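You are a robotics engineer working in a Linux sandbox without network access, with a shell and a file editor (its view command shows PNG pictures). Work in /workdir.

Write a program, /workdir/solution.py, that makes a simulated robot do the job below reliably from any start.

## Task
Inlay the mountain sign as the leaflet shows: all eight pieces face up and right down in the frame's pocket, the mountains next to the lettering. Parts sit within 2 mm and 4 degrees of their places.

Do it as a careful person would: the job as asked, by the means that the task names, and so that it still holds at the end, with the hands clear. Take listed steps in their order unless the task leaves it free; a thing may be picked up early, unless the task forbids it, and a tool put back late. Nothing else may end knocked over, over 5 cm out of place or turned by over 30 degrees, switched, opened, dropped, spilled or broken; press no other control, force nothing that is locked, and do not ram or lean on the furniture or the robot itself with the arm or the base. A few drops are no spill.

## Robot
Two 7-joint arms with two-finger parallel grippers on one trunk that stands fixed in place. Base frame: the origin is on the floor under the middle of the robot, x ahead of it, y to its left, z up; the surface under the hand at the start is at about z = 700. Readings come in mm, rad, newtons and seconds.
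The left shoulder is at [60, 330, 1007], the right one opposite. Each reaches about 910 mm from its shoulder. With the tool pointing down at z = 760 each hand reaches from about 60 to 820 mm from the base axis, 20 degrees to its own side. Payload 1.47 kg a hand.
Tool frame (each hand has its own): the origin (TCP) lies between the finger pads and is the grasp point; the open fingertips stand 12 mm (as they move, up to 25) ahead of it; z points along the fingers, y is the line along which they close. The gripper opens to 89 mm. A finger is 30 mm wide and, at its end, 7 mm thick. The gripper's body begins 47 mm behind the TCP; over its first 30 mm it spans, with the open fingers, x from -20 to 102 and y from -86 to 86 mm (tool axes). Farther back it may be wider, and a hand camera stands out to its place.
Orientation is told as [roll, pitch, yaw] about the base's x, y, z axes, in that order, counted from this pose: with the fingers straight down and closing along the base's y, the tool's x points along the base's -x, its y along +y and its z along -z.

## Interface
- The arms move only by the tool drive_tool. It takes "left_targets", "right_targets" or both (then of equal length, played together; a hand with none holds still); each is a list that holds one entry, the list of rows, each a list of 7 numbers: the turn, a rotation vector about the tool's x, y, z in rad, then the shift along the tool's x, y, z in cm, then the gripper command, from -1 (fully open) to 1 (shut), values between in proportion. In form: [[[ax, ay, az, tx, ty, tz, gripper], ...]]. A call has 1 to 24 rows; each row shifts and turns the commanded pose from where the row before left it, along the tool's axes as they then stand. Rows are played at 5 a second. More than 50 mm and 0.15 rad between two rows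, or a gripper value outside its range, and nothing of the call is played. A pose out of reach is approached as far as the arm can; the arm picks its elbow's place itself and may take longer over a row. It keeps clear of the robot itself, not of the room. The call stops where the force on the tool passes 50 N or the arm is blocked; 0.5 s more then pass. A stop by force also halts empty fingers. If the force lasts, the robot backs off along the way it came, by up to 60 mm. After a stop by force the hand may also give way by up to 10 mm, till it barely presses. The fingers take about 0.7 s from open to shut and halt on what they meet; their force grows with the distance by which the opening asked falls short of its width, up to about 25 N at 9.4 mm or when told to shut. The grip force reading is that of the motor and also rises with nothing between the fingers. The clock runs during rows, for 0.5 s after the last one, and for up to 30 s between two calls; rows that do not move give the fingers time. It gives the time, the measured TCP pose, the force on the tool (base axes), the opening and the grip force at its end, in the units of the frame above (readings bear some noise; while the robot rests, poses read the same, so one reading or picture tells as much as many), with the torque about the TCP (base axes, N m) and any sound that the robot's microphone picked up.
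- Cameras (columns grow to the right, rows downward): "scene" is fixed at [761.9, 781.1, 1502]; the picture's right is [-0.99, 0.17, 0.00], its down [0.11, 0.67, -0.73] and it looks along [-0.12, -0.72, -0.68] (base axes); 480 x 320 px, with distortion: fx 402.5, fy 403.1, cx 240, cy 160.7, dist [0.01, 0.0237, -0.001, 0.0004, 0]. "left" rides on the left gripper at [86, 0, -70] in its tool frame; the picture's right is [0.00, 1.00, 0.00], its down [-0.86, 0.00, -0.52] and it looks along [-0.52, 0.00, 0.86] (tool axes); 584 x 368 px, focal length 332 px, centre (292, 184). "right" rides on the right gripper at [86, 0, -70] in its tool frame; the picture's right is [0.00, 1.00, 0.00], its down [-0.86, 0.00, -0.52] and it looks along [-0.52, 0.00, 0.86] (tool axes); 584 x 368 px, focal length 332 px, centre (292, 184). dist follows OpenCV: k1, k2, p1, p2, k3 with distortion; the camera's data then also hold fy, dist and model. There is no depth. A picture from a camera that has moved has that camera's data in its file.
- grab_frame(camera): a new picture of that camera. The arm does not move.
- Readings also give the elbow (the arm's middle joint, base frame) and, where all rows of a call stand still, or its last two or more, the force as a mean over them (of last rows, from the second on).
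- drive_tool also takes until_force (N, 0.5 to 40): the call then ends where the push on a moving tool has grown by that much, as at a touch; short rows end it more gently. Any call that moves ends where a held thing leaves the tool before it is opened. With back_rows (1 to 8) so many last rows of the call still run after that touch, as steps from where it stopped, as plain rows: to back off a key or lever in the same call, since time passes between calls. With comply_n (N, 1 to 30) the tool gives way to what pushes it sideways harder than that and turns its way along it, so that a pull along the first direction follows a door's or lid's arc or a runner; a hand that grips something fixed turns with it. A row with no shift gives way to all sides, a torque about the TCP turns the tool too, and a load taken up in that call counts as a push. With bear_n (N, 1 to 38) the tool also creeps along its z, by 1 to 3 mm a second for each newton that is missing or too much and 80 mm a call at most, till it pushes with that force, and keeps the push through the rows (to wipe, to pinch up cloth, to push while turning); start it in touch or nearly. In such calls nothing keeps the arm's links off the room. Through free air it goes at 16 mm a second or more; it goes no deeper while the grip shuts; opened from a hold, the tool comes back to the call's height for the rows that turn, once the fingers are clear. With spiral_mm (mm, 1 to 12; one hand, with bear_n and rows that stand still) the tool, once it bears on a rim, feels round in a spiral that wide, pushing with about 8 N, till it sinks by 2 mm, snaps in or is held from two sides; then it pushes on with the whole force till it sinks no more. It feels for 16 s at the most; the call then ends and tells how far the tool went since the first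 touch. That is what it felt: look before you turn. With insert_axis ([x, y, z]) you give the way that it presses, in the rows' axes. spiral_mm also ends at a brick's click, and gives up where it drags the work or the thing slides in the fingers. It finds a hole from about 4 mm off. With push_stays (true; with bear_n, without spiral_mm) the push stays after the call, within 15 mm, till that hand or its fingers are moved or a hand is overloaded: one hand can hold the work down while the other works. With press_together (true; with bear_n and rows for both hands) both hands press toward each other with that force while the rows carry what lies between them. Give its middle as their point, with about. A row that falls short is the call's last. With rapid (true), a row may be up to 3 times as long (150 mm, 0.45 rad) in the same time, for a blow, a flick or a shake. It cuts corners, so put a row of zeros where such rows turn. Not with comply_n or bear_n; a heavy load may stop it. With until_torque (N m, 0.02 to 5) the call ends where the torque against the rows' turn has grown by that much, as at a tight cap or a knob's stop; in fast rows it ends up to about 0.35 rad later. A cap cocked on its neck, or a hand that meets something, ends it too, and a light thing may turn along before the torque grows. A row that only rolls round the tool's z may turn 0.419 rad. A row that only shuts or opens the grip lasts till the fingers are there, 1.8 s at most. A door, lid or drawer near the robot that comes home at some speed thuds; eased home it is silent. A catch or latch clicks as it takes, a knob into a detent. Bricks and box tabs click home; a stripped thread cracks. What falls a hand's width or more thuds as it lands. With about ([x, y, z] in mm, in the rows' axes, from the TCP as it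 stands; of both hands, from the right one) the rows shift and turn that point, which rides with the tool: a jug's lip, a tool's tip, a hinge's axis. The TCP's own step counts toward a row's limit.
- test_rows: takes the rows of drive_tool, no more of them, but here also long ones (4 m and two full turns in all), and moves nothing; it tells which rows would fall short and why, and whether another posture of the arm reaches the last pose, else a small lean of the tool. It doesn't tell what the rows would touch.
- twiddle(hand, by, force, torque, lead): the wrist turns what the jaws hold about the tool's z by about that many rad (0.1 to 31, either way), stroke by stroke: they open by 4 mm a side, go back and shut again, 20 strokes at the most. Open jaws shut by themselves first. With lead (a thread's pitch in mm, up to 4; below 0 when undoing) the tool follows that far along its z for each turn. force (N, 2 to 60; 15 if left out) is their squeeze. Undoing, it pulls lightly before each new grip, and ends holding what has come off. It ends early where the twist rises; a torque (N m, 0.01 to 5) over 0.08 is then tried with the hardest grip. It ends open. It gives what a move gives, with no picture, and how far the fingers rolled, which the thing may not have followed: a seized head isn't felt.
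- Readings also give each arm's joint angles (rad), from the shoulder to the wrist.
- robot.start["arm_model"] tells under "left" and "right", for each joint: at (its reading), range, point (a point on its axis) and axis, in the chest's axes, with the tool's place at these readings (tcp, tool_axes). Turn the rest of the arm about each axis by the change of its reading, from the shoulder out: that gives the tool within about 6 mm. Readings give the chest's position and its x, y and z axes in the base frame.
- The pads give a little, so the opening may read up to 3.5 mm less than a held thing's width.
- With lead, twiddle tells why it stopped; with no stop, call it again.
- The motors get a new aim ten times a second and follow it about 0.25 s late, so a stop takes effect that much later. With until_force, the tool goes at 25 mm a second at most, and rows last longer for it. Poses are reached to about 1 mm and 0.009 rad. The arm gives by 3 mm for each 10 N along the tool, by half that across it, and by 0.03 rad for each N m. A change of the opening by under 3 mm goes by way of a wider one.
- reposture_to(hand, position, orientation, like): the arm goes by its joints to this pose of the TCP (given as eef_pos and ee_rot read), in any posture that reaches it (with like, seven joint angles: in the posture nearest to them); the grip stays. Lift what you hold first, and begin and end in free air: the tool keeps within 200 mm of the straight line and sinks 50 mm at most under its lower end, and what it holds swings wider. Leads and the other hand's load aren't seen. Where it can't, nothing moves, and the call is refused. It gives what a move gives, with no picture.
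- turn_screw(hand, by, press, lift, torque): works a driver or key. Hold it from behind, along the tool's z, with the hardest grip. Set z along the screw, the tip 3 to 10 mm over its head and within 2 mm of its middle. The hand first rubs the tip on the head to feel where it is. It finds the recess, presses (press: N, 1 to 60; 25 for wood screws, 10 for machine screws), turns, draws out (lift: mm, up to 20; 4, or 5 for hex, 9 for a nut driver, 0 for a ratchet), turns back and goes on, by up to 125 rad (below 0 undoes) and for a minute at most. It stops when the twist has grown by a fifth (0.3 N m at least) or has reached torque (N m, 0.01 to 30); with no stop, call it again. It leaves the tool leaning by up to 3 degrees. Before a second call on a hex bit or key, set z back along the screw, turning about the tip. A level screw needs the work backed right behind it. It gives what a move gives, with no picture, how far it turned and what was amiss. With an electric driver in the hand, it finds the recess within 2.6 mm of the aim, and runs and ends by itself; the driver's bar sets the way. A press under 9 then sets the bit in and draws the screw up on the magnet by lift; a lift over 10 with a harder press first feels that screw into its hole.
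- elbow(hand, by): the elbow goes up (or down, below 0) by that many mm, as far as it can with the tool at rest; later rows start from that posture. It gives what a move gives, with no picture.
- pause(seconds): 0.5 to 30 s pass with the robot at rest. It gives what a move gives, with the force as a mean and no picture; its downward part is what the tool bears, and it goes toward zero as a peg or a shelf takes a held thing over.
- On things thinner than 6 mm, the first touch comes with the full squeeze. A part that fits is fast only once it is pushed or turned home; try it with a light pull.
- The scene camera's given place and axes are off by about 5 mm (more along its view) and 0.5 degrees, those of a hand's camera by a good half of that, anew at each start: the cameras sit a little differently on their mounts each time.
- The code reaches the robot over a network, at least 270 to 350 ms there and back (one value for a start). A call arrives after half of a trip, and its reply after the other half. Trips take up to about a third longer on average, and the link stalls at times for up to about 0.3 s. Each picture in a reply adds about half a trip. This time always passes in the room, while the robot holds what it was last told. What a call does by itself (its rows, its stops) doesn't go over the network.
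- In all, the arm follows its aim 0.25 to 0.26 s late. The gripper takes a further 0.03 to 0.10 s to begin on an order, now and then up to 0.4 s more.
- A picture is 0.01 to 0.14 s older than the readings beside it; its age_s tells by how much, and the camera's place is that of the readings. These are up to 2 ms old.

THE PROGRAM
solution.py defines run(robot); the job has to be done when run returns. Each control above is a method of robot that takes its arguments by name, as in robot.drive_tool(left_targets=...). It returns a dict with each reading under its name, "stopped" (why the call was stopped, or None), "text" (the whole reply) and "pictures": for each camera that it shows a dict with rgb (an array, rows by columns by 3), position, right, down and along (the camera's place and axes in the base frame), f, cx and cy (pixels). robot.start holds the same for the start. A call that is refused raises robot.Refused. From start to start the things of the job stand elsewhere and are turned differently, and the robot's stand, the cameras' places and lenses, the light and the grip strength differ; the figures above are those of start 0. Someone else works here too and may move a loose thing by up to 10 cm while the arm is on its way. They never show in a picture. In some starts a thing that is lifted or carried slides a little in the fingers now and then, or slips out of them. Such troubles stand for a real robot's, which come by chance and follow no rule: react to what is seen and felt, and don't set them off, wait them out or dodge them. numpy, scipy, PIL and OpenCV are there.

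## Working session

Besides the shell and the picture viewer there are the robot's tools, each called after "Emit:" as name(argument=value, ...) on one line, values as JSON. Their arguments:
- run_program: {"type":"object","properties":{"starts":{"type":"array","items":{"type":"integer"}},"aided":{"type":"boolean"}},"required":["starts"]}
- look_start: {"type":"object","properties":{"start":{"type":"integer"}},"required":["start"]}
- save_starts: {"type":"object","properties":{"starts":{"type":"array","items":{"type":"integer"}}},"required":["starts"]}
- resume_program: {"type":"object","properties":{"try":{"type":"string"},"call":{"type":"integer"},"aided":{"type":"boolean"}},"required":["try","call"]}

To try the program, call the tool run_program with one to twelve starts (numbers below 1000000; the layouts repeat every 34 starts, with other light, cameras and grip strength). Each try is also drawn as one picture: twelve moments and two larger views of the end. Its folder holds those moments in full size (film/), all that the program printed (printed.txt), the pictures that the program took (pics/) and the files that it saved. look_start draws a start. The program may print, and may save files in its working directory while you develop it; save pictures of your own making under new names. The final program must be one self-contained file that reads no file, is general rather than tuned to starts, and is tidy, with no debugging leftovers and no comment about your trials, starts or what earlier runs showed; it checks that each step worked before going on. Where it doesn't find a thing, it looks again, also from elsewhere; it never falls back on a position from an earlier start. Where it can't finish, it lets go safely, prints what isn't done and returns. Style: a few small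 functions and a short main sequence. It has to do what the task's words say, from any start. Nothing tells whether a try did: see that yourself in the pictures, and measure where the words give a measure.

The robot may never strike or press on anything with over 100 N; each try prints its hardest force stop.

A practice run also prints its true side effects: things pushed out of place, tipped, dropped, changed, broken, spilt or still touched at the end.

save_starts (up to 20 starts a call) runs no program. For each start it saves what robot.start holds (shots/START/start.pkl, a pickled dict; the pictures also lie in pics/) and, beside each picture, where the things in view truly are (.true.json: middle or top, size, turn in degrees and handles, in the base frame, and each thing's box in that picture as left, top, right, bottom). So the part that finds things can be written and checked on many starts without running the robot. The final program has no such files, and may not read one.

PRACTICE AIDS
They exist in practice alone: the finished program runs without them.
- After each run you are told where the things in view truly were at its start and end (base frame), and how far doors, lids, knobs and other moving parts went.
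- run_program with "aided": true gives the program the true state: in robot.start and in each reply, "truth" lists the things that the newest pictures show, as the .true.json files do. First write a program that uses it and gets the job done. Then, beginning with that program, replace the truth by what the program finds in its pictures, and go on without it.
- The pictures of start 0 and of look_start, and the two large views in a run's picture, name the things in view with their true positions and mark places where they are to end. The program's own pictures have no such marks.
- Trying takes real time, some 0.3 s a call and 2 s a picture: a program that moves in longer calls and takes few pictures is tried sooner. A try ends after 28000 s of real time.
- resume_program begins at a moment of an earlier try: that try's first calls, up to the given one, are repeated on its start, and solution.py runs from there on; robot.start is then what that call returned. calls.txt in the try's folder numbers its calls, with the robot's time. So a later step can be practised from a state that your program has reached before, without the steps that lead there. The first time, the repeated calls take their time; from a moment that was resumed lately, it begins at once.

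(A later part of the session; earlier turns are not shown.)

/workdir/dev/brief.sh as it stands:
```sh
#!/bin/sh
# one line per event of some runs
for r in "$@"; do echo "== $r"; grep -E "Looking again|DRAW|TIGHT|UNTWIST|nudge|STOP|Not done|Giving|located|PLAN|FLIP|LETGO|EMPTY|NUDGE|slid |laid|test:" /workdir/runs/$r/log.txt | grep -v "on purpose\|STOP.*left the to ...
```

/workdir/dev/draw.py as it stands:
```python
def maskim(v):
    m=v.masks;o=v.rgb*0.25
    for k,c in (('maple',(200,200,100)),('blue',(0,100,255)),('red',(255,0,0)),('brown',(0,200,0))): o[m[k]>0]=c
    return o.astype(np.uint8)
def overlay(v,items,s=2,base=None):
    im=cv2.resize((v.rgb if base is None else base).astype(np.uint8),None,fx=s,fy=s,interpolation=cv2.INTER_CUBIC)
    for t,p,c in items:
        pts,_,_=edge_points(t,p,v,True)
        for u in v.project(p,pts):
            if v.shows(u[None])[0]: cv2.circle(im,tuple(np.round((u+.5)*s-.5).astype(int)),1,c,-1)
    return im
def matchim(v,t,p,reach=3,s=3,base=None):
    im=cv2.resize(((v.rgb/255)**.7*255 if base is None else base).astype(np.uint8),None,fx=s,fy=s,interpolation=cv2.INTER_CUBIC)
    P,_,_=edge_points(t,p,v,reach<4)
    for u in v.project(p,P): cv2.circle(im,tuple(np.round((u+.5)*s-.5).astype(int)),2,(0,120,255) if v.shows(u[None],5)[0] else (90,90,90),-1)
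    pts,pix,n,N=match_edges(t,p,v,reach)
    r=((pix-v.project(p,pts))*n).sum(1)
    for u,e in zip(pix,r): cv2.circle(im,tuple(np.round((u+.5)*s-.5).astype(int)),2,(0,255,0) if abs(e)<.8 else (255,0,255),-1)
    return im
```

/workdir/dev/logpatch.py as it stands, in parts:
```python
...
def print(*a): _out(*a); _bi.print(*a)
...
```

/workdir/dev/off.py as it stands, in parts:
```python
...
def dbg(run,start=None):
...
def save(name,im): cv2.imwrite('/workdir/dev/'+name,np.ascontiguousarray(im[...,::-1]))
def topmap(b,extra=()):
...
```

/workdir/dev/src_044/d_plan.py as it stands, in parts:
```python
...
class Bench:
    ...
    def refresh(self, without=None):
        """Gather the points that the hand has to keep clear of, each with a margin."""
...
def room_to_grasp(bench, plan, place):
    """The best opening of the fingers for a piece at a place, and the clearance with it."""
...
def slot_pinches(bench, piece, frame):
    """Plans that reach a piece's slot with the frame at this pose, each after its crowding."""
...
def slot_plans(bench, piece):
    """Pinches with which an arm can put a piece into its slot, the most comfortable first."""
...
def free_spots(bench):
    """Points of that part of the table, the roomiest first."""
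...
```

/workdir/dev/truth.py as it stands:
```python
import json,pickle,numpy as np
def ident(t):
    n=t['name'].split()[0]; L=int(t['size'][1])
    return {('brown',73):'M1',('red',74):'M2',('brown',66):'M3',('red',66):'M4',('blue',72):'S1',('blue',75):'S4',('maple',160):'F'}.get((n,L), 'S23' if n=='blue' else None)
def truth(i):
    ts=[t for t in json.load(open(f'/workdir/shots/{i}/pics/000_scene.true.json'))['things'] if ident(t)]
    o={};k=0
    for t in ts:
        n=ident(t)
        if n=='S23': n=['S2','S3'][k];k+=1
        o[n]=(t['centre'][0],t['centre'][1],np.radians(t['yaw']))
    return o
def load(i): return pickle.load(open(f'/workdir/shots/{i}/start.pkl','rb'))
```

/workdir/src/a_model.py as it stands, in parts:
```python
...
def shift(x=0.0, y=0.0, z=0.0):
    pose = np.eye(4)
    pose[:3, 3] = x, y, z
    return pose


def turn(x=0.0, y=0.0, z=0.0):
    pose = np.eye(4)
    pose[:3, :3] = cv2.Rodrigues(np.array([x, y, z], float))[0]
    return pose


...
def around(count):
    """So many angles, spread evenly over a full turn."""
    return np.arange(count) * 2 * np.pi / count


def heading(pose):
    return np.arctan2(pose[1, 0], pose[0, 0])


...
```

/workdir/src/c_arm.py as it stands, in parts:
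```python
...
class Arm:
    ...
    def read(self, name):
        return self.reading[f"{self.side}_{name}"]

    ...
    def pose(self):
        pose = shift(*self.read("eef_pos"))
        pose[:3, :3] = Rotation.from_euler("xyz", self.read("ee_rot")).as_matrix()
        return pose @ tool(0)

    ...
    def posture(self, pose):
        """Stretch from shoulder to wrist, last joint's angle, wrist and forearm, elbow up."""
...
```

Emit:
run_program(starts=[29,58,59,60,61,62,63,64,65,66,67])

```text
start 29: the program ran to its end; ended at 2618 s after 1388 calls; force stops 0; side effects: none; picture: runs/047_start29/film.png
truly, at the start (base frame, mm): maple sign frame middle [690.0, -88.0, 710.0], turned -145.0 degrees; brown mountain piece middle [582.0, -197.0, 712.0], turned -143.0 degrees; blue sky piece middle [499.0, -110.0, 709.0], turned -130.0 degrees; red mountain piece middle [656.0, 144.0, 712.0], turned -151.0 degrees; blue sky piece middle [755.0, 247.0, 709.0], turned -100.0 degrees; brown mountain piece middle [581.0, 13.0, 712.0], turned -140.0 degrees; blue sky piece middle [780.0, 104.0, 709.0], turned -125.0 degrees; red mountain piece middle [819.0, 7.0, 712.0], turned -158.0 degrees; blue sky piece middle [621.0, 67.0, 709.0], turned -145.0 degrees
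truly, at the end (base frame, mm): maple sign frame middle [660.0, -88.0, 710.0], turned -145.0 degrees; brown mountain piece middle [705.0, -49.0, 725.0], turned -145.0 degrees; blue sky piece middle [723.0, -73.0, 722.0], turned -145.0 degrees; red mountain piece middle [672.0, -72.0, 725.0], turned -145.0 degrees; blue sky piece middle [759.0, 248.0, 709.0], turned -145.0 degrees; brown mountain piece middle [638.0, -92.0, 725.0], turned -145.0 degrees; blue sky piece middle [780.0, 104.0, 709.0], turned -125.0 degrees; red mountain piece middle [606.0, -115.0, 725.0], turned -145.0 degrees; blue sky piece middle [621.0, 67.0, 709.0], turned -145.0 degrees
Looking again: the blue sky piece 2 cannot be brought to a handy place.
Looking again: the blue sky piece 2 cannot be brought to a handy place.
Looking again: the blue sky piece 2 cannot be brought to a handy place.
Looking again: the blue sky piece 2 cannot be brought to a handy place.
Looking again: the blue sky piece 2 cannot be brought to a handy place.
Looking again: the blue sky piece 2 cannot be brought to a handy place.
Looking again: the blue sky piece 2 cannot be brought to a handy place.
Looking again: the blue sky piece 2 cannot be brought to a handy place.
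Looking again: the blue sky piece 2 cannot be brought to a handy place.
Looking again: the blue sky piece 2 cannot be brought to a handy place.
Giving up: too many tries.
Not done: the blue sky piece 2 is not inlaid.
Not done: the blue sky piece 3 is not inlaid.
Not done: the blue sky piece 4 is not inlaid.

start 58: the program ran to its end; ended at 549 s after 302 calls; force stops 0; side effects: none; picture: runs/047_start58/film.png
truly, at the start (base frame, mm): maple sign frame middle [640.0, 286.0, 710.0], turned -81.0 degrees; brown mountain piece middle [600.0, 120.0, 712.0], turned 16.0 degrees; blue sky piece middle [505.0, 109.0, 709.0], turned -80.0 degrees; red mountain piece middle [476.0, 441.0, 712.0], turned -113.0 degrees; blue sky piece middle [477.0, 535.0, 709.0], turned -88.0 degrees; brown mountain piece middle [470.0, 232.0, 712.0], turned -108.0 degrees; blue sky piece middle [589.0, 444.0, 709.0], turned -90.0 degrees; red mountain piece middle [717.0, 478.0, 712.0], turned -65.0 degrees; blue sky piece middle [466.0, 329.0, 709.0], turned -77.0 degrees; cast cap lifter middle [573.0, 581.0, 711.0], turned -76.0 degrees; cast cap lifter middle [593.0, 690.0, 711.0], turned -88.0 degrees
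truly, at the end (base frame, mm): maple sign frame middle [640.0, 286.0, 710.0], turned -81.0 degrees; brown mountain piece middle [624.0, 345.0, 725.0], turned -81.0 degrees; blue sky piece middle [656.0, 350.0, 722.0], turned -81.0 degrees; red mountain piece middle [630.0, 306.0, 725.0], turned -81.0 degrees; blue sky piece middle [668.0, 312.0, 722.0], turned -81.0 degrees; brown mountain piece middle [633.0, 266.0, 725.0], turned -81.0 degrees; blue sky piece middle [675.0, 273.0, 722.0], turned -81.0 degrees; red mountain piece middle [639.0, 227.0, 725.0], turned -81.0 degrees; blue sky piece middle [673.0, 232.0, 722.0], turned -81.0 degrees
Looking again: the blue sky piece 1 has to be found first.

start 59: the program ran to its end; ended at 650 s after 361 calls; force stops 0; side effects: none; picture: runs/047_start59/film.png
truly, at the start (base frame, mm): maple sign frame middle [629.0, -69.0, 710.0], turned -134.0 degrees; brown mountain piece middle [500.0, -195.0, 712.0], turned -147.0 degrees; blue sky piece middle [412.0, -75.0, 709.0], turned 65.0 degrees; red mountain piece middle [598.0, 142.0, 712.0], turned -165.0 degrees; blue sky piece middle [669.0, 207.0, 709.0], turned -117.0 degrees; brown mountain piece middle [495.0, -2.0, 712.0], turned -147.0 degrees; blue sky piece middle [714.0, 106.0, 709.0], turned -144.0 degrees; red mountain piece middle [789.0, -12.0, 712.0], turned -120.0 degrees; blue sky piece middle [539.0, 84.0, 709.0], turned -120.0 degrees; cast cap lifter middle [780.0, 182.0, 711.0], turned -121.0 degrees
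truly, at the end (base frame, mm): maple sign frame middle [628.0, -67.0, 710.0], turned -134.0 degrees; brown mountain piece middle [665.0, -20.0, 725.0], turned -134.0 degrees; blue sky piece middle [688.0, -41.0, 722.0], turned -134.0 degrees; red mountain piece middle [637.0, -48.0, 725.0], turned -134.0 degrees; blue sky piece middle [665.0, -75.0, 722.0], turned -134.0 degrees; brown mountain piece middle [606.0, -75.0, 725.0], turned -134.0 degrees; blue sky piece middle [638.0, -104.0, 722.0], turned -134.0 degrees; red mountain piece middle [579.0, -103.0, 725.0], turned -134.0 degrees; blue sky piece middle [604.0, -127.0, 722.0], turned -134.0 degrees

start 60: the program ran to its end; ended at 644 s after 343 calls; force stops 0; side effects: none; picture: runs/047_start60/film.png
truly, at the start (base frame, mm): maple sign frame middle [559.0, -91.0, 710.0], turned -151.0 degrees; brown mountain piece middle [480.0, -249.0, 712.0], turned -140.0 degrees; blue sky piece middle [320.0, -94.0, 709.0], turned -137.0 degrees; red mountain piece middle [516.0, 137.0, 712.0], turned -123.0 degrees; blue sky piece middle [610.0, 233.0, 709.0], turned -114.0 degrees; brown mountain piece middle [385.0, -32.0, 712.0], turned -133.0 degrees; blue sky piece middle [641.0, 103.0, 709.0], turned 150.0 degrees; red mountain piece middle [692.0, 5.0, 712.0], turned -141.0 degrees; blue sky piece middle [471.0, 69.0, 709.0], turned -126.0 degrees; cast cap lifter middle [710.0, 182.0, 711.0], turned -121.0 degrees
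truly, at the end (base frame, mm): maple sign frame middle [559.0, -90.0, 710.0], turned -151.0 degrees; brown mountain piece middle [608.0, -56.0, 725.0], turned -151.0 degrees; blue sky piece middle [624.0, -83.0, 722.0], turned -151.0 degrees; red mountain piece middle [573.0, -75.0, 725.0], turned -151.0 degrees; blue sky piece middle [593.0, -109.0, 722.0], turned -151.0 degrees; brown mountain piece middle [536.0, -91.0, 725.0], turned -151.0 degrees; blue sky piece middle [558.0, -128.0, 722.0], turned -151.0 degrees; red mountain piece middle [502.0, -110.0, 725.0], turned -151.0 degrees; blue sky piece middle [519.0, -141.0, 722.0], turned -151.0 degrees
Looking again: the brown mountain piece 1 has to be found first.
Looking again: the brown mountain piece 1 slipped out of the fingers.

start 61: the program ran to its end; ended at 872 s after 455 calls; force stops 0; side effects: none; picture: runs/047_start61/film.png
truly, at the start (base frame, mm): maple sign frame middle [642.0, -245.0, 710.0], turned -119.0 degrees; brown mountain piece middle [523.0, -357.0, 712.0], turned -121.0 degrees; blue sky piece middle [391.0, -205.0, 709.0], turned -65.0 degrees; red mountain piece middle [628.0, 7.0, 712.0], turned -135.0 degrees; blue sky piece middle [704.0, 97.0, 709.0], turned -150.0 degrees; brown mountain piece middle [465.0, -125.0, 712.0], turned -113.0 degrees; blue sky piece middle [720.0, -98.0, 709.0], turned -133.0 degrees; red mountain piece middle [830.0, -202.0, 712.0], turned -139.0 degrees; blue sky piece middle [582.0, -79.0, 709.0], turned -141.0 degrees; cast cap lifter middle [780.0, 41.0, 711.0], turned -121.0 degrees
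truly, at the end (base frame, mm): maple sign frame middle [653.0, -223.0, 710.0], turned -120.0 degrees; brown mountain piece middle [677.0, -167.0, 725.0], turned -119.0 degrees; blue sky piece middle [705.0, -183.0, 722.0], turned -119.0 degrees; red mountain piece middle [658.0, -202.0, 725.0], turned -119.0 degrees; blue sky piece middle [691.0, -221.0, 722.0], turned -119.0 degrees; brown mountain piece middle [635.0, -235.0, 725.0], turned -119.0 degrees; blue sky piece middle [672.0, -256.0, 722.0], turned -119.0 degrees; red mountain piece middle [615.0, -269.0, 725.0], turned -119.0 degrees; blue sky piece middle [645.0, -286.0, 722.0], turned -119.0 degrees
truly, parts that move: sanding disc turns from 0 (shut) to 360 (open) degrees: 0 at the start, 0 to 0 on the way, 0 at the end
Looking again: the brown mountain piece 1 slipped out of the fingers.
Looking again: the blue sky piece 2 slipped out of the fingers.

start 62: the program ran to its end; ended at 729 s after 391 calls; force stops 0; side effects: none; picture: runs/047_start62/film.png
truly, at the start (base frame, mm): maple sign frame middle [609.0, -223.0, 710.0], turned -133.0 degrees; brown mountain piece middle [498.0, -326.0, 712.0], turned -137.0 degrees; blue sky piece middle [381.0, -204.0, 709.0], turned 31.0 degrees; red mountain piece middle [621.0, 12.0, 712.0], turned -146.0 degrees; blue sky piece middle [697.0, 87.0, 709.0], turned -140.0 degrees; brown mountain piece middle [488.0, -88.0, 712.0], turned -131.0 degrees; blue sky piece middle [695.0, -87.0, 709.0], turned -116.0 degrees; red mountain piece middle [760.0, -145.0, 712.0], turned -155.0 degrees; blue sky piece middle [572.0, -43.0, 709.0], turned -130.0 degrees
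truly, at the end (base frame, mm): maple sign frame middle [614.0, -252.0, 710.0], turned -132.0 degrees; brown mountain piece middle [650.0, -203.0, 725.0], turned -132.0 degrees; blue sky piece middle [674.0, -225.0, 722.0], turned -132.0 degrees; red mountain piece middle [624.0, -233.0, 725.0], turned -132.0 degrees; blue sky piece middle [652.0, -258.0, 722.0], turned -132.0 degrees; brown mountain piece middle [594.0, -260.0, 725.0], turned -132.0 degrees; blue sky piece middle [626.0, -289.0, 722.0], turned -132.0 degrees; red mountain piece middle [567.0, -289.0, 725.0], turned -132.0 degrees; blue sky piece middle [592.0, -312.0, 722.0], turned -132.0 degrees
Looking again: the frame is not where it was.

start 63: the program ran to its end; ended at 2659 s after 1389 calls; force stops 0; side effects: none; picture: runs/047_start63/film.png
truly, at the start (base frame, mm): maple sign frame middle [690.0, -88.0, 710.0], turned -145.0 degrees; brown mountain piece middle [582.0, -196.0, 712.0], turned -143.0 degrees; blue sky piece middle [499.0, -110.0, 709.0], turned -130.0 degrees; red mountain piece middle [656.0, 145.0, 712.0], turned -151.0 degrees; blue sky piece middle [755.0, 247.0, 709.0], turned -100.0 degrees; brown mountain piece middle [581.0, 13.0, 712.0], turned -140.0 degrees; blue sky piece middle [780.0, 104.0, 709.0], turned -125.0 degrees; red mountain piece middle [819.0, 7.0, 712.0], turned -158.0 degrees; blue sky piece middle [621.0, 67.0, 709.0], turned -145.0 degrees
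truly, at the end (base frame, mm): maple sign frame middle [660.0, -88.0, 710.0], turned -145.0 degrees; blue sky piece middle [759.0, 248.0, 709.0], turned -145.0 degrees; brown mountain piece middle [638.0, -94.0, 725.0], turned -145.0 degrees; blue sky piece middle [780.0, 104.0, 709.0], turned -125.0 degrees; red mountain piece middle [604.0, -115.0, 725.0], turned -145.0 degrees; blue sky piece middle [621.0, 67.0, 709.0], turned -145.0 degrees
Looking again: the red mountain piece 4 is not where it was.
Looking again: the blue sky piece 1 slipped out of the fingers.
Looking again: the blue sky piece 2 cannot be brought to a handy place.
Looking again: the blue sky piece 2 cannot be brought to a handy place.
Looking again: the blue sky piece 2 cannot be brought to a handy place.
Looking again: the blue sky piece 2 cannot be brought to a handy place.
Looking again: the blue sky piece 2 cannot be brought to a handy place.
Looking again: the blue sky piece 2 cannot be brought to a handy place.
Looking again: the blue sky piece 2 cannot be brought to a handy place.
Looking again: the blue sky piece 2 cannot be brought to a handy place.
Looking again: the blue sky piece 2 slipped out of the fingers.
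Looking again: the blue sky piece 2 cannot be brought to a handy place.
Giving up: too many tries.
Not done: the blue sky piece 2 is not inlaid.
Not done: the blue sky piece 3 is not inlaid.
Not done: the blue sky piece 4 is not inlaid.

start 64: the program ran to its end; ended at 762 s after 394 calls; force stops 0; side effects: none; picture: runs/047_start64/film.png
truly, at the start (base frame, mm): maple sign frame middle [637.0, -83.0, 710.0], turned -136.0 degrees; brown mountain piece middle [543.0, -214.0, 712.0], turned -107.0 degrees; blue sky piece middle [396.0, -66.0, 709.0], turned 170.0 degrees; red mountain piece middle [604.0, 156.0, 712.0], turned -154.0 degrees; blue sky piece middle [684.0, 222.0, 709.0], turned -129.0 degrees; brown mountain piece middle [477.0, 9.0, 712.0], turned 37.0 degrees; blue sky piece middle [679.0, 103.0, 709.0], turned -125.0 degrees; red mountain piece middle [819.0, -60.0, 712.0], turned -157.0 degrees; blue sky piece middle [550.0, 100.0, 709.0], turned -145.0 degrees
truly, at the end (base frame, mm): maple sign frame middle [637.0, -82.0, 710.0], turned -136.0 degrees; brown mountain piece middle [676.0, -36.0, 725.0], turned -136.0 degrees; blue sky piece middle [697.0, -58.0, 722.0], turned -136.0 degrees; red mountain piece middle [647.0, -63.0, 725.0], turned -136.0 degrees; blue sky piece middle [674.0, -91.0, 722.0], turned -136.0 degrees; brown mountain piece middle [616.0, -88.0, 725.0], turned -136.0 degrees; blue sky piece middle [646.0, -119.0, 722.0], turned -136.0 degrees; red mountain piece middle [588.0, -116.0, 725.0], turned -136.0 degrees; blue sky piece middle [611.0, -141.0, 722.0], turned -136.0 degrees
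truly, parts that move: sanding disc turns from 0 (shut) to 360 (open) degrees: 0 at the start, 0 to 0 on the way, 0 at the end
Looking again: the brown mountain piece 3 slipped out of the fingers.

start 65: the program ran to its end; ended at 771 s after 391 calls; force stops 0; side effects: none; picture: runs/047_start65/film.png
truly, at the start (base frame, mm): maple sign frame middle [701.0, -174.0, 710.0], turned -129.0 degrees; brown mountain piece middle [536.0, -219.0, 712.0], turned -131.0 degrees; blue sky piece middle [468.0, -153.0, 709.0], turned 105.0 degrees; red mountain piece middle [677.0, 66.0, 712.0], turned -142.0 degrees; blue sky piece middle [721.0, 136.0, 709.0], turned -114.0 degrees; brown mountain piece middle [522.0, -74.0, 712.0], turned -149.0 degrees; blue sky piece middle [744.0, -2.0, 709.0], turned -135.0 degrees; red mountain piece middle [819.0, -61.0, 712.0], turned -139.0 degrees; blue sky piece middle [621.0, 16.0, 709.0], turned -160.0 degrees
truly, at the end (base frame, mm): maple sign frame middle [700.0, -173.0, 710.0], turned -129.0 degrees; brown mountain piece middle [734.0, -122.0, 725.0], turned -129.0 degrees; blue sky piece middle [758.0, -142.0, 722.0], turned -129.0 degrees; red mountain piece middle [709.0, -153.0, 725.0], turned -129.0 degrees; blue sky piece middle [739.0, -177.0, 722.0], turned -129.0 degrees; brown mountain piece middle [680.0, -182.0, 725.0], turned -129.0 degrees; blue sky piece middle [713.0, -208.0, 722.0], turned -129.0 degrees; red mountain piece middle [655.0, -212.0, 725.0], turned -129.0 degrees; blue sky piece middle [682.0, -234.0, 722.0], turned -129.0 degrees

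start 66: the program ran to its end; ended at 786 s after 405 calls; force stops 0; side effects: none; picture: runs/047_start66/film.png
truly, at the start (base frame, mm): maple sign frame middle [674.0, -158.0, 710.0], turned -134.0 degrees; brown mountain piece middle [569.0, -246.0, 712.0], turned -131.0 degrees; blue sky piece middle [482.0, -186.0, 709.0], turned -6.0 degrees; red mountain piece middle [671.0, 89.0, 712.0], turned -140.0 degrees; blue sky piece middle [743.0, 156.0, 709.0], turned -141.0 degrees; brown mountain piece middle [545.0, -43.0, 712.0], turned -160.0 degrees; blue sky piece middle [791.0, 2.0, 709.0], turned -147.0 degrees; red mountain piece middle [865.0, -136.0, 712.0], turned -119.0 degrees; blue sky piece middle [624.0, 8.0, 709.0], turned -166.0 degrees
truly, at the end (base frame, mm): maple sign frame middle [674.0, -156.0, 710.0], turned -134.0 degrees; brown mountain piece middle [711.0, -108.0, 725.0], turned -134.0 degrees; blue sky piece middle [734.0, -131.0, 722.0], turned -134.0 degrees; red mountain piece middle [683.0, -137.0, 725.0], turned -134.0 degrees; blue sky piece middle [711.0, -163.0, 722.0], turned -134.0 degrees; brown mountain piece middle [653.0, -163.0, 725.0], turned -134.0 degrees; blue sky piece middle [683.0, -192.0, 722.0], turned -134.0 degrees; red mountain piece middle [625.0, -191.0, 725.0], turned -134.0 degrees; blue sky piece middle [650.0, -215.0, 722.0], turned -134.0 degrees
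Looking again: the brown mountain piece 1 slipped out of the fingers.

start 67: the program ran to its end; ended at 720 s after 374 calls; force stops 0; side effects: none; picture: runs/047_start67/film.png
truly, at the start (base frame, mm): maple sign frame middle [655.0, -101.0, 710.0], turned -134.0 degrees; brown mountain piece middle [525.0, -189.0, 712.0], turned -133.0 degrees; blue sky piece middle [446.0, -28.0, 709.0], turned -126.0 degrees; red mountain piece middle [590.0, 139.0, 712.0], turned -137.0 degrees; blue sky piece middle [655.0, 196.0, 709.0], turned -118.0 degrees; brown mountain piece middle [530.0, 0.0, 712.0], turned -108.0 degrees; blue sky piece middle [705.0, 86.0, 709.0], turned -146.0 degrees; red mountain piece middle [806.0, -32.0, 712.0], turned -131.0 degrees; blue sky piece middle [582.0, 58.0, 709.0], turned -133.0 degrees; cast cap lifter middle [780.0, 182.0, 711.0], turned -121.0 degrees
truly, at the end (base frame, mm): maple sign frame middle [655.0, -100.0, 710.0], turned -134.0 degrees; brown mountain piece middle [692.0, -52.0, 725.0], turned -134.0 degrees; blue sky piece middle [715.0, -75.0, 722.0], turned -134.0 degrees; red mountain piece middle [665.0, -81.0, 725.0], turned -134.0 degrees; blue sky piece middle [693.0, -108.0, 722.0], turned -134.0 degrees; brown mountain piece middle [633.0, -107.0, 725.0], turned -135.0 degrees; blue sky piece middle [663.0, -136.0, 722.0], turned -134.0 degrees; red mountain piece middle [605.0, -136.0, 725.0], turned -134.0 degrees; blue sky piece middle [631.0, -160.0, 722.0], turned -134.0 degrees
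```

```bash
cd /workdir; sh dev/brief.sh 047_start29 | cut -c1-2500; grep -n "PLAN blue sky piece 2" runs/047_start29/log.txt | head -8; grep -n -A14 "PLAN blue sky piece 2" runs/047_start29/log.txt | head -70 | cut -c1-220
```

```text
== 047_start29
[84 129s] DRAW <659.9 -88.6 699.5 yaw -144.9 tilt 0.0,-0.0> <689.9 -88.6 699.5 yaw -144.9 tilt 0.0,-0.0> right 0.00 35.7|[98 PLAN M1 right 1.11 73.48 89.00 table 699.5 tilt 0.0,0.0>|laid <-0.0 1.2 0.4|[117 PLAN M1 right 0.51 39.70 51.70 slot|[158 PLAN M2 left 0.30 39.70 57.70 table 699.6 tilt 0.0,0.0>|laid <-0.5 -0.4 -0.8|[174 PLAN M2 left 0.93 39.70 57.70 slot|[207 PLAN M3 right 0.40 39.70 57.70 slot|[235 PLAN M4 left 2.47 48.70 66.70 table 699.7 tilt 0.0,0.0>|laid <-0.4 0.1 -0.2|[252 PLAN M4 left 0.20 39.70 57.70 slot|[279 PLAN S1 right 1.59 39.70 51.70 slot|[308 PLAN S2 left 0.49 39.70 57.70 table 699.7 tilt 0.0,0.0>|laid <0.5 0.0 0.0|[325 PLAN S2 left 0.27 39.70 57.70 table 699.7 tilt 0.0,0.0>|laid <-0.2 -0.5 -0.1|[342 PLAN S2 left 0.27 39.70 57.70 table 699.7 tilt 0.0,0.0>|laid <-0.8 1.2 0.1|[357 PLAN S2 left 0.27 39.70 57.70 table 699.7 tilt 0.0,0.0>|laid <0.2 -0.5 -0.1|[374 PLAN S2 left 0.27 39.70 57.70 table 699.7 tilt 0.0,0.0>|laid <-0.9 -0.8 0.1|[389 PLAN S2 left 0.27 39.70 57.70 table 699.7 tilt 0.0,0.0>|laid <0.5 0.6 0.3|!!: the S2 cannot be brought to a handy place.|[419 loc S2 3.02 0.90 699.7 yaw -144.7 tilt -0.0,-0.0>|[419 PLAN S2 left 0.28 39.70 57.70 table 699.7 tilt 0.0,0.0>|laid <-0.3 0.6 -0.1|[436 PLAN S2 left 0.27 39.70 57.70 table 699.7 tilt 0.0,0.0>|laid <-1.0 0.1 0.1|[451 PLAN S2 left 0.27 39.70 57.70 table 699.7 tilt 0.0,0.0>|laid <-0.4 1.1 0.3|[468 PLAN S2 left 0.27 39.70 57.70 table 699.7 tilt 0.0,0.0>|laid <-0.7 0.2 0.1|[485 PLAN S2 left 0.27 39.70 57.70 table 699.7 tilt 0.0,0.0>|laid <-0.1 0.6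 0.1|[502 PLAN S2 left 0.27 39.70 57.70 table 699.7 tilt 0.0,0.0>|laid <0.1 0.3 0.1|!!: the S2 cannot be brought to a handy place.|[531 loc S2 3.05 0.89 699.7 yaw -145.0 tilt -0.0,-0.0>|[531 PLAN S2 left 0.27 39.70 57.70 table 699.7 tilt 0.0,0.0>|laid <-1.2 0.8 -0.1|[545 PLAN S2 left 0.27 39.70 57.70 table 699.7 tilt 0.0,0.0>|laid <-0.3 -0.1 -0.1|[562 PLAN S2 left 0.27 39.70 57.70 table 699.7 tilt 0.0,0.0>|laid <-0.2 -0.8 -0.1|[579 PLAN S2 left 0.27 39.70 57.70 table 699.7 tilt 0.0,0.0>|laid <-0.5 1.4 0.2|[596 PLAN S2 left 0.27 39.70 57.70 table 699.7 tilt 0.0,0.0>|laid <-0.2 0.5 0.1|[610 PLAN S2 left 0.27 39.70 57.70 table 699.7 tilt 0.0,0.0>|laid <-0.9 1.3 0.2|!!: the S2 cannot be brought to a handy place.|[638 loc S2 3.04 0.89 699.7 yaw -145.4 tilt -0.0,-0.0>|[638 PLAN S2 left 0.33 39.70 57.70 table 699.7 tilt 0.0,0.0>|laid <-2.1 -1.2 -0.0|[655 PLAN S2 left 0.27 39.70 57.70 table 699.7 tilt 0.0,0.0>|laid <0.0 -0.2 0.1|[670 PLAN S2 left 

151:[308 602s] PLAN blue sky piece 2 left 0.49 39.70 57.70 <-2.1 -0.8 31.5 az -90.0 z -0.00,0.09> <759.7 240.9 699.7 yaw -145.2 tilt 0.0,0.0>
161:[325 635s] PLAN blue sky piece 2 left 0.27 39.70 57.70 <-2.1 -0.8 31.5 az 90.0 z -0.00,0.09> <759.7 240.9 699.7 yaw -145.2 tilt 0.0,0.0>
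169:[342 670s] PLAN blue sky piece 2 left 0.27 39.70 57.70 <-2.1 -0.8 31.5 az 90.0 z -0.00,0.09> <759.7 240.9 699.7 yaw -145.2 tilt 0.0,0.0>
177:[357 698s] PLAN blue sky piece 2 left 0.27 39.70 57.70 <-2.1 -0.8 31.5 az 90.0 z -0.00,0.09> <759.7 240.9 699.7 yaw -145.2 tilt 0.0,0.0>
185:[374 728s] PLAN blue sky piece 2 left 0.27 39.70 57.70 <-2.1 -0.8 31.5 az 90.0 z -0.00,0.09> <759.7 240.9 699.7 yaw -145.2 tilt 0.0,0.0>
193:[389 756s] PLAN blue sky piece 2 left 0.27 39.70 57.70 <-2.1 -0.8 31.5 az 90.0 z -0.00,0.09> <759.7 240.9 699.7 yaw -145.2 tilt 0.0,0.0>
211:[419 806s] PLAN blue sky piece 2 left 0.28 39.70 57.70 <-2.1 -0.8 31.5 az 90.0 z -0.00,0.09> <759.7 240.9 699.7 yaw -145.3 tilt 0.0,0.0>
218:[436 846s] PLAN blue sky piece 2 left 0.27 39.70 57.70 <-2.1 -0.8 31.5 az 90.0 z -0.00,0.09> <759.7 240.9 699.7 yaw -145.3 tilt 0.0,0.0>
151:[308 602s] PLAN blue sky piece 2 left 0.49 39.70 57.70 <-2.1 -0.8 31.5 az -90.0 z -0.00,0.09> <759.7 240.9 699.7 yaw -145.2 tilt 0.0,0.0>
152-[310 607s]   at left <754.9 246.2 792.0 az 169.9 z 0.09,-0.01> stretch 604 roll 0.06/0.09 q [ 0.2  0.9 -0.1  1.2  0.1  1.  -0.1]
153-[311 607s]   track blue sky piece 2 [1.00] <-0.6 0.0 0.0 yaw -0.7 tilt 0.0,-0.0>
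154-[313 612s]   track blue sky piece 2 [0.78 0.78] <-0.1 -0.3 0.0 yaw 0.1 tilt 0.0,-0.0>
155-[317 618s]   gentle 2.10 4.90
156-[318 619s] gripped 39.80 39.70 <-0.0 1.2 -1.0 yaw -0.1 tilt 0.0,0.1> [0.00 0.10 0.20]
157-[320 622s]   watch blue sky piece 2 0.60 <0.4 0.3 0.0 yaw 0.0 tilt -0.0,-0.5>
158-[320 622s]   slid? 0.89 2.49 <1.0 -0.7 -0.5 yaw 0.1 tilt 0.0,-1.8>
159-[321 625s]   at left <758.5 244.7 764.2 az 124.9 z 0.06,-0.08> stretch 612 roll 0.91/0.85 q [ 0.   1.   0.1  1.1 -0.   1.  -0.9]
160-[323 631s] laid <0.5 0.0 0.0 yaw -0.0 tilt -0.0,-0.1>
161:[325 635s] PLAN blue sky piece 2 left 0.27 39.70 57.70 <-2.1 -0.8 31.5 az 90.0 z -0.00,0.09> <759.7 240.9 699.7 yaw -145.2 tilt 0.0,0.0>
162-[328 645s]   at left <757.0 247.2 791.7 az -55.7 z 0.05,-0.07> stretch 614 roll -2.23/-2.06 q [ 0.3  1.  -0.4  1.   0.5  1.1  2.1]
163-[329 645s]   track blue sky piece 2 [0.98] <2.1 0.0 -0.0 yaw 0.2 tilt -0.0,-0.0>
164-[331 650s]   track blue sky piece 2 [0.94] <-0.1 0.4 0.0 yaw -0.0 tilt -0.0,-0.0>
165-[334 654s]   gentle 2.00 5.40
166-[335 656s] gripped 39.70 39.70 <-0.1 0.3 0.2 yaw -0.3 tilt -0.0,-0.0> [-0.10 0.80 0.40]
167-[337 658s]   watch blue sky piece 2 0.83 <0.5 0.0 -0.0 yaw 0.0 tilt 0.0,0.1>
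168-[340 666s] laid <-0.2 -0.5 -0.1 yaw 0.1 tilt 0.0,0.0>
169:[342 670s] PLAN blue sky piece 2 left 0.27 39.70 57.70 <-2.1 -0.8 31.5 az 90.0 z -0.00,0.09> <759.7 240.9 699.7 yaw -145.2 tilt 0.0,0.0>
170-[345 674s]   track blue sky piece 2 [0.98] <-0.6 -0.8 -0.0 yaw 0.5 tilt -0.0,-0.0>
171-[347 679s]   track blue sky piece 2 [0.83] <0.2 0.9 0.0 yaw -0.1 tilt -0.0,0.0>
172-[349 682s]   gentle 2.00 6.00
173-[350 684s] gripped 39.70 39.70 <-0.4 0.3 0.1 yaw -0.0 tilt -0.1,-0.0> [-0.20 -0.30 -0.40]
174-[352 686s]   watch blue sky piece 2 0.87 <0.3 -0.6 -0.0 yaw 0.0 tilt 0.0,0.2>
175-[355 694s] laid <-0.8 1.2 0.1 yaw 0.1 tilt 0.2,0.2>
176-[357 698s]   at left <759.0 245.1 791.5 az -55.6 z 0.04,-0.07> stretch 616 roll -2.24/-2.08 q [ 0.3  1.  -0.4  1.   0.4  1.1  2.1]
177:[357 698s] PLAN blue sky piece 2 left 0.27 39.70 57.70 <-2.1 -0.8 31.5 az 90.0 z -0.00,0.09> <759.7 240.9 699.7 yaw -145.2 tilt 0.0,0.0>
178-[360 703s]   track blue sky piece 2 [0.98] <-1.0 -0.1 -0.0 yaw -0.1 tilt -0.0,-0.0>
179-[362 707s]   track blue sky piece 2 [0.85] <0.1 1.1 0.0 yaw -0.2 tilt -0.0,0.0>
180-[366 712s]   gentle 2.20 5.80
181-[367 714s] gripped 39.90 39.70 <0.2 -0.6 -0.4 yaw 0.2 tilt 0.2,-0.2> [0.20 1.20 -0.60]
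182-[369 716s]   watch blue sky piece 2 0.87 <1.1 -1.2 -0.1 yaw -0.0 tilt -0.0,0.3>
183-[372 724s] laid <0.2 -0.5 -0.1 yaw 0.1 tilt -0.0,0.1>
184-[374 728s]   at left <759.4 246.2 790.9 az -55.3 z 0.05,-0.07> stretch 614 roll -2.24/-2.08 q [ 0.3  1.  -0.4  1.   0.4  1.1  2.1]
185:[374 728s] PLAN blue sky piece 2 left 0.27 39.70 57.70 <-2.1 -0.8 31.5 az 90.0 z -0.00,0.09> <759.7 240.9 699.7 yaw -145.2 tilt 0.0,0.0>
186-[377 732s]   track blue sky piece 2 [0.98] <0.3 -0.9 -0.0 yaw -0.0 tilt -0.0,-0.0>
187-[379 737s]   track blue sky piece 2 [0.94] <-0.4 0.3 0.0 yaw -0.1 tilt -0.0,0.0>
188-[381 740s]   gentle 1.80 5.20
189-[382 742s] gripped 39.50 39.70 <-0.1 0.1 -0.3 yaw -0.0 tilt -0.3,0.3> [-1.10 -0.10 0.40]
190-[384 744s]   watch blue sky piece 2 0.87 <0.7 0.4 -0.0 yaw 0.0 tilt 0.0,0.1>
191-[387 752s] laid <-0.9 -0.8 0.1 yaw -0.1 tilt 0.1,0.1>
192-[389 756s]   at left <758.8 248.5 791.6 az -55.3 z 0.04,-0.07> stretch 617 roll -2.24/-2.09 q [ 0.3  1.  -0.4  1.   0.4  1.1  2.1]
193:[389 756s] PLAN blue sky piece 2 left 0.27 39.70 57.70 <-2.1 -0.8 31.5 az 90.0 z -0.00,0.09> <759.7 240.9 699.7 yaw -145.2 tilt 0.0,0.0>
194-[392 760s]   track blue sky piece 2 [0.98] <-0.8 -0.9 0.0 yaw 0.1 tilt -0.0,-0.0>
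195-[394 765s]   track blue sky piece 2 [0.94] <-0.2 0.1 0.0 yaw -0.0 tilt -0.0,0.0>
196-[398 771s]   gentle 2.20 5.90
197-[399 772s] gripped 39.90 39.70 <-0.6 1.4 0.7 yaw -0.2 tilt -0.1,0.1> [0.80 1.00 0.50]
198-[401 774s]   watch blue sky piece 2 0.87 <-0.2 -0.4 0.0 yaw 0.1 tilt 0.0,0.2>
199-[404 782s] laid <0.5 0.6 0.3 yaw 0.1 tilt 0.0,-0.1>
200-[406 786s]   at left <760.8 245.7 789.6 az -55.0 z 0.04,-0.07> stretch 618 roll -2.25/-2.11 q [ 0.3  1.  -0.4  1.   0.4  1.1  2.1]
201-Looking again: the blue sky piece 2 cannot be brought to a handy place.
202-[409 793s]   at left <628.9 17.3 957.9 az -75.3 z -0.00,0.00> stretch 607 roll -2.33/-2.22 q [ 0.7  0.7 -0.3  1.1  0.2  1.4  2.2]
203-[410 793s] frame [0.91 0.00] <660.3 -88.8 699.7 yaw -145.3 tilt 0.0,-0.0>
204-[412 798s]   at left <745.5 237.0 901.1 az -149.9 z 0.34,0.19> stretch 557 roll -0.95/-0.83 q [ 0.4  0.6 -0.3  1.5 -0.1  0.7  0.8]
205-[415 803s]   at left <734.2 320.3 882.6 az -74.7 z 0.04,-0.14> stretch 602 roll -1.75/-1.64 q [ 0.2  0.8 -0.3  1.2  0.4  1.2  1.6]
206-[418 806s]   at left <679.0 284.7 907.1 az -30.0 z 0.09,-0.05> stretch 540 roll -2.65/-2.47 q [ 0.5  0.5 -0.5  1.6  0.4  1.   2.5]
207-[419 806s]     rank 3.02 3.02 3.02 3.02
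--
211:[419 806s] PLAN blue sky piece 2 left 0.28 39.70 57.70 <-2.1 -0.8 31.5 az 90.0 z -0.00,0.09> <759.7 240.9 699.7 yaw -145.3 tilt 0.0,0.0>
212-[422 820s]   track blue sky piece 2 [0.98] <0.2 0.0 -0.0 yaw -0.0 tilt -0.0,-0.0>
213-[424 825s]   track blue sky piece 2 [0.96] <-0.1 0.4 0.0 yaw -0.1 tilt -0.0,0.0>
214-[428 830s]   gentle 1.70 6.60
215-[429 832s] gripped 39.40 39.70 <0.2 -0.1 0.3 yaw 0.1 tilt -0.0,-0.5> [-0.20 0.40 0.10]
216-[431 834s]   watch blue sky piece 2 0.90 <0.7 -0.4 -0.1 yaw -0.0 tilt -0.0,0.2>
217-[434 842s] laid <-0.3 0.6 -0.1 yaw -0.1 tilt 0.0,0.2>
218:[436 846s] PLAN blue sky piece 2 left 0.27 39.70 57.70 <-2.1 -0.8 31.5 az 90.0 z -0.00,0.09> <759.7 240.9 699.7 yaw -145.3 tilt 0.0,0.0>
219-[439 850s]   track blue sky piece 2 [0.98] <-0.7 0.1 -0.0 yaw -0.3 tilt -0.0,-0.0>
220-[441 855s]   track blue sky piece 2 [0.94] <-0.1 -0.1 0.0 yaw -0.1 tilt -0.0,-0.0>
221-[443 858s]   gentle 1.60 5.90
222-[444 860s] gripped 39.30 39.70 <-0.1 -0.0 -0.2 yaw 0.3 tilt 0.1,0.1> [0.20 -0.30 -0.70]
```

View /workdir/runs/047_start29/film.png

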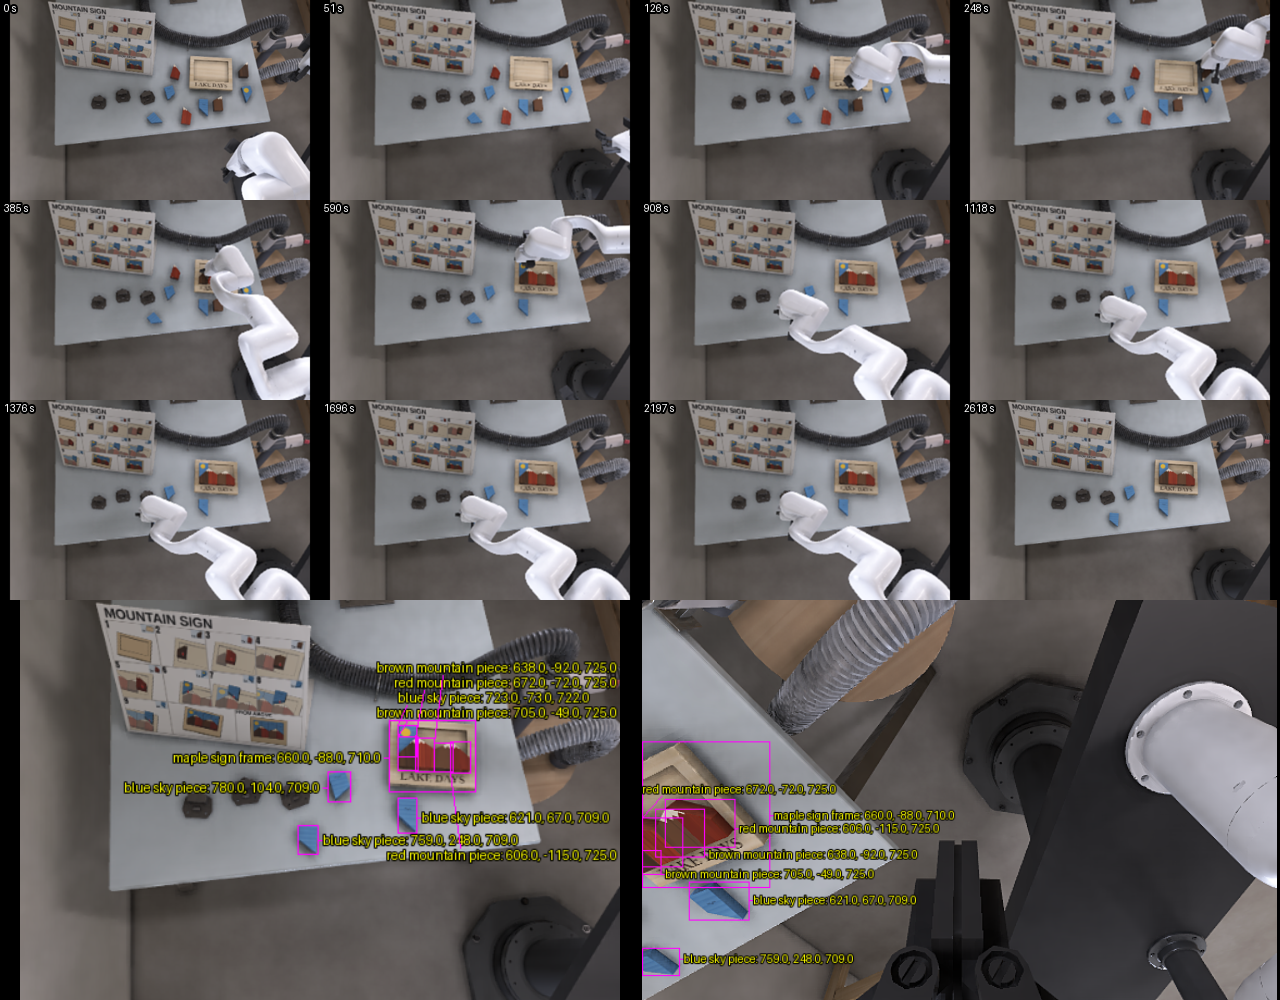

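```bash
cd /workdir; cat > dev/t52.py <<'E'
exec(open('/workdir/dev/off.py').read())
b,V,d=dbg('047_start29')
for p in b.pieces[:5]: p.inlaid=True
b.surveyed=True; b.active=b.arms[0]
for a in b.arms: a.calibrated=True; print(a.shoulder)
pc=b.pieces[5]; b.refresh(without=pc)
sp=slot_plans(b,pc)
for c,p in slot_pinches(b,pc,b.frame.pose): print(p.arm.side,round(c,2),round(p.cost,2),p.grasp[:3,2], round(p.arm.posture(b.frame.pose@pc.slot@p.grasp)[0]))
spots=free_spots(b); print(np.array(spots))
for s in spots:
    ok=[]
    for e in around(12):
        base=shift(*s,b.level)@turn(z=heading(b.frame.pose)+e)
        r=[room_to_grasp(b,p,base)[0] for p in sp[:8]]
        ok.append(max(r))
    print(s,np.array(ok))
hull=cv2.convexHull(np.array(b.ground,np.float32))[:,0]
im=topmap(b,[(hull,(0,150,0))]+[(s+np.array([(-3,-3),(3,-3),(3,3),(-3,3)]),(255,0,0)) for s in spots])
save('x.png',im[200:1120,100:1020])
E
python3 dev/t52.py; grep -n "chest" runs/047_start29/calls.txt | head -2
```

```text
[  59.9  330.  1007. ]
[  59.9 -330.  1007. ]
right 0.0 0.46 [ 0.  0. -1.] 603
right 0.0 0.46 [ 0.  0. -1.] 603
right 0.0 0.77 [-0.   -0.07 -1.  ] 609
right 0.0 0.6 [-0.    0.07 -1.  ] 598
right 0.0 0.6 [ 0.    0.07 -1.  ] 598
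right 0.0 0.77 [ 0.   -0.07 -1.  ] 609
right 0.0 1.21 [-0.   -0.14 -0.99] 615
right 0.0 0.91 [-0.    0.14 -0.99] 594
right 0.0 0.91 [ 0.    0.14 -0.99] 594
right 0.2 1.42 [ 0.   -0.14 -0.99] 615
right 0.0 1.78 [-0.   -0.21 -0.98] 622
right 0.0 1.35 [-0.    0.21 -0.98] 591
right 0.0 1.35 [ 0.    0.21 -0.98] 591
right 0.74 2.52 [ 0.   -0.21 -0.98] 622
right 0.0 2.47 [-0.   -0.28 -0.96] 629
right 0.0 1.89 [-0.    0.28 -0.96] 588
right 0.0 1.89 [ 0.    0.28 -0.96] 588
right 1.23 3.7 [ 0.   -0.28 -0.96] 629
left 0.0 2.81 [-0.    0.34 -0.94] 633
right 0.0 2.56 [-0.    0.34 -0.94] 586
left 0.0 2.81 [ 0.    0.34 -0.94] 633
right 0.0 2.56 [ 0.    0.34 -0.94] 586
[[759.69 240.88]
 [675.69 168.88]
 [723.69 216.88]
 [699.69 192.88]
 [687.69 132.88]
 [807.69   0.88]
 [759.69 204.88]
 [651.69 144.88]
 [699.69  96.88]
 [711.69 156.88]
 [735.69 180.88]
 [771.69  12.88]]
[759.69 240.88] [-inf -inf -inf -inf -inf -inf -inf -inf -inf -inf -inf -inf]
[675.69 168.88] [-inf -inf -inf -inf -inf -inf -inf -inf -inf -inf -inf -inf]
[723.69 216.88] [-inf -inf -inf -inf -inf -inf -inf -inf -inf -inf -inf -inf]
[699.69 192.88] [-inf -inf -inf -inf -inf -inf -inf -inf -inf -inf -inf -inf]
[687.69 132.88] [-inf -inf -inf -inf -inf -inf -inf -inf -inf -inf -inf -inf]
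[807.69   0.88] [-inf -inf -inf -inf -inf -inf -inf -inf -inf -inf -inf -inf]
[759.69 204.88] [-inf -inf -inf -inf -inf -inf -inf -inf -inf -inf -inf -inf]
[651.69 144.88] [-inf -inf -inf -inf -inf -inf -inf -inf -inf -inf -inf -inf]
[699.69  96.88] [-inf -inf -inf -inf -inf -inf -inf -inf -inf -inf -inf -inf]
[711.69 156.88] [-inf -inf -inf -inf -inf -inf -inf -inf -inf -inf -inf -inf]
[735.69 180.88] [-inf -inf -inf -inf -inf -inf -inf -inf -inf -inf -inf -inf]
[771.69  12.88] [-inf -inf -inf -inf -inf -inf -inf -inf -inf -inf -inf -inf]
```

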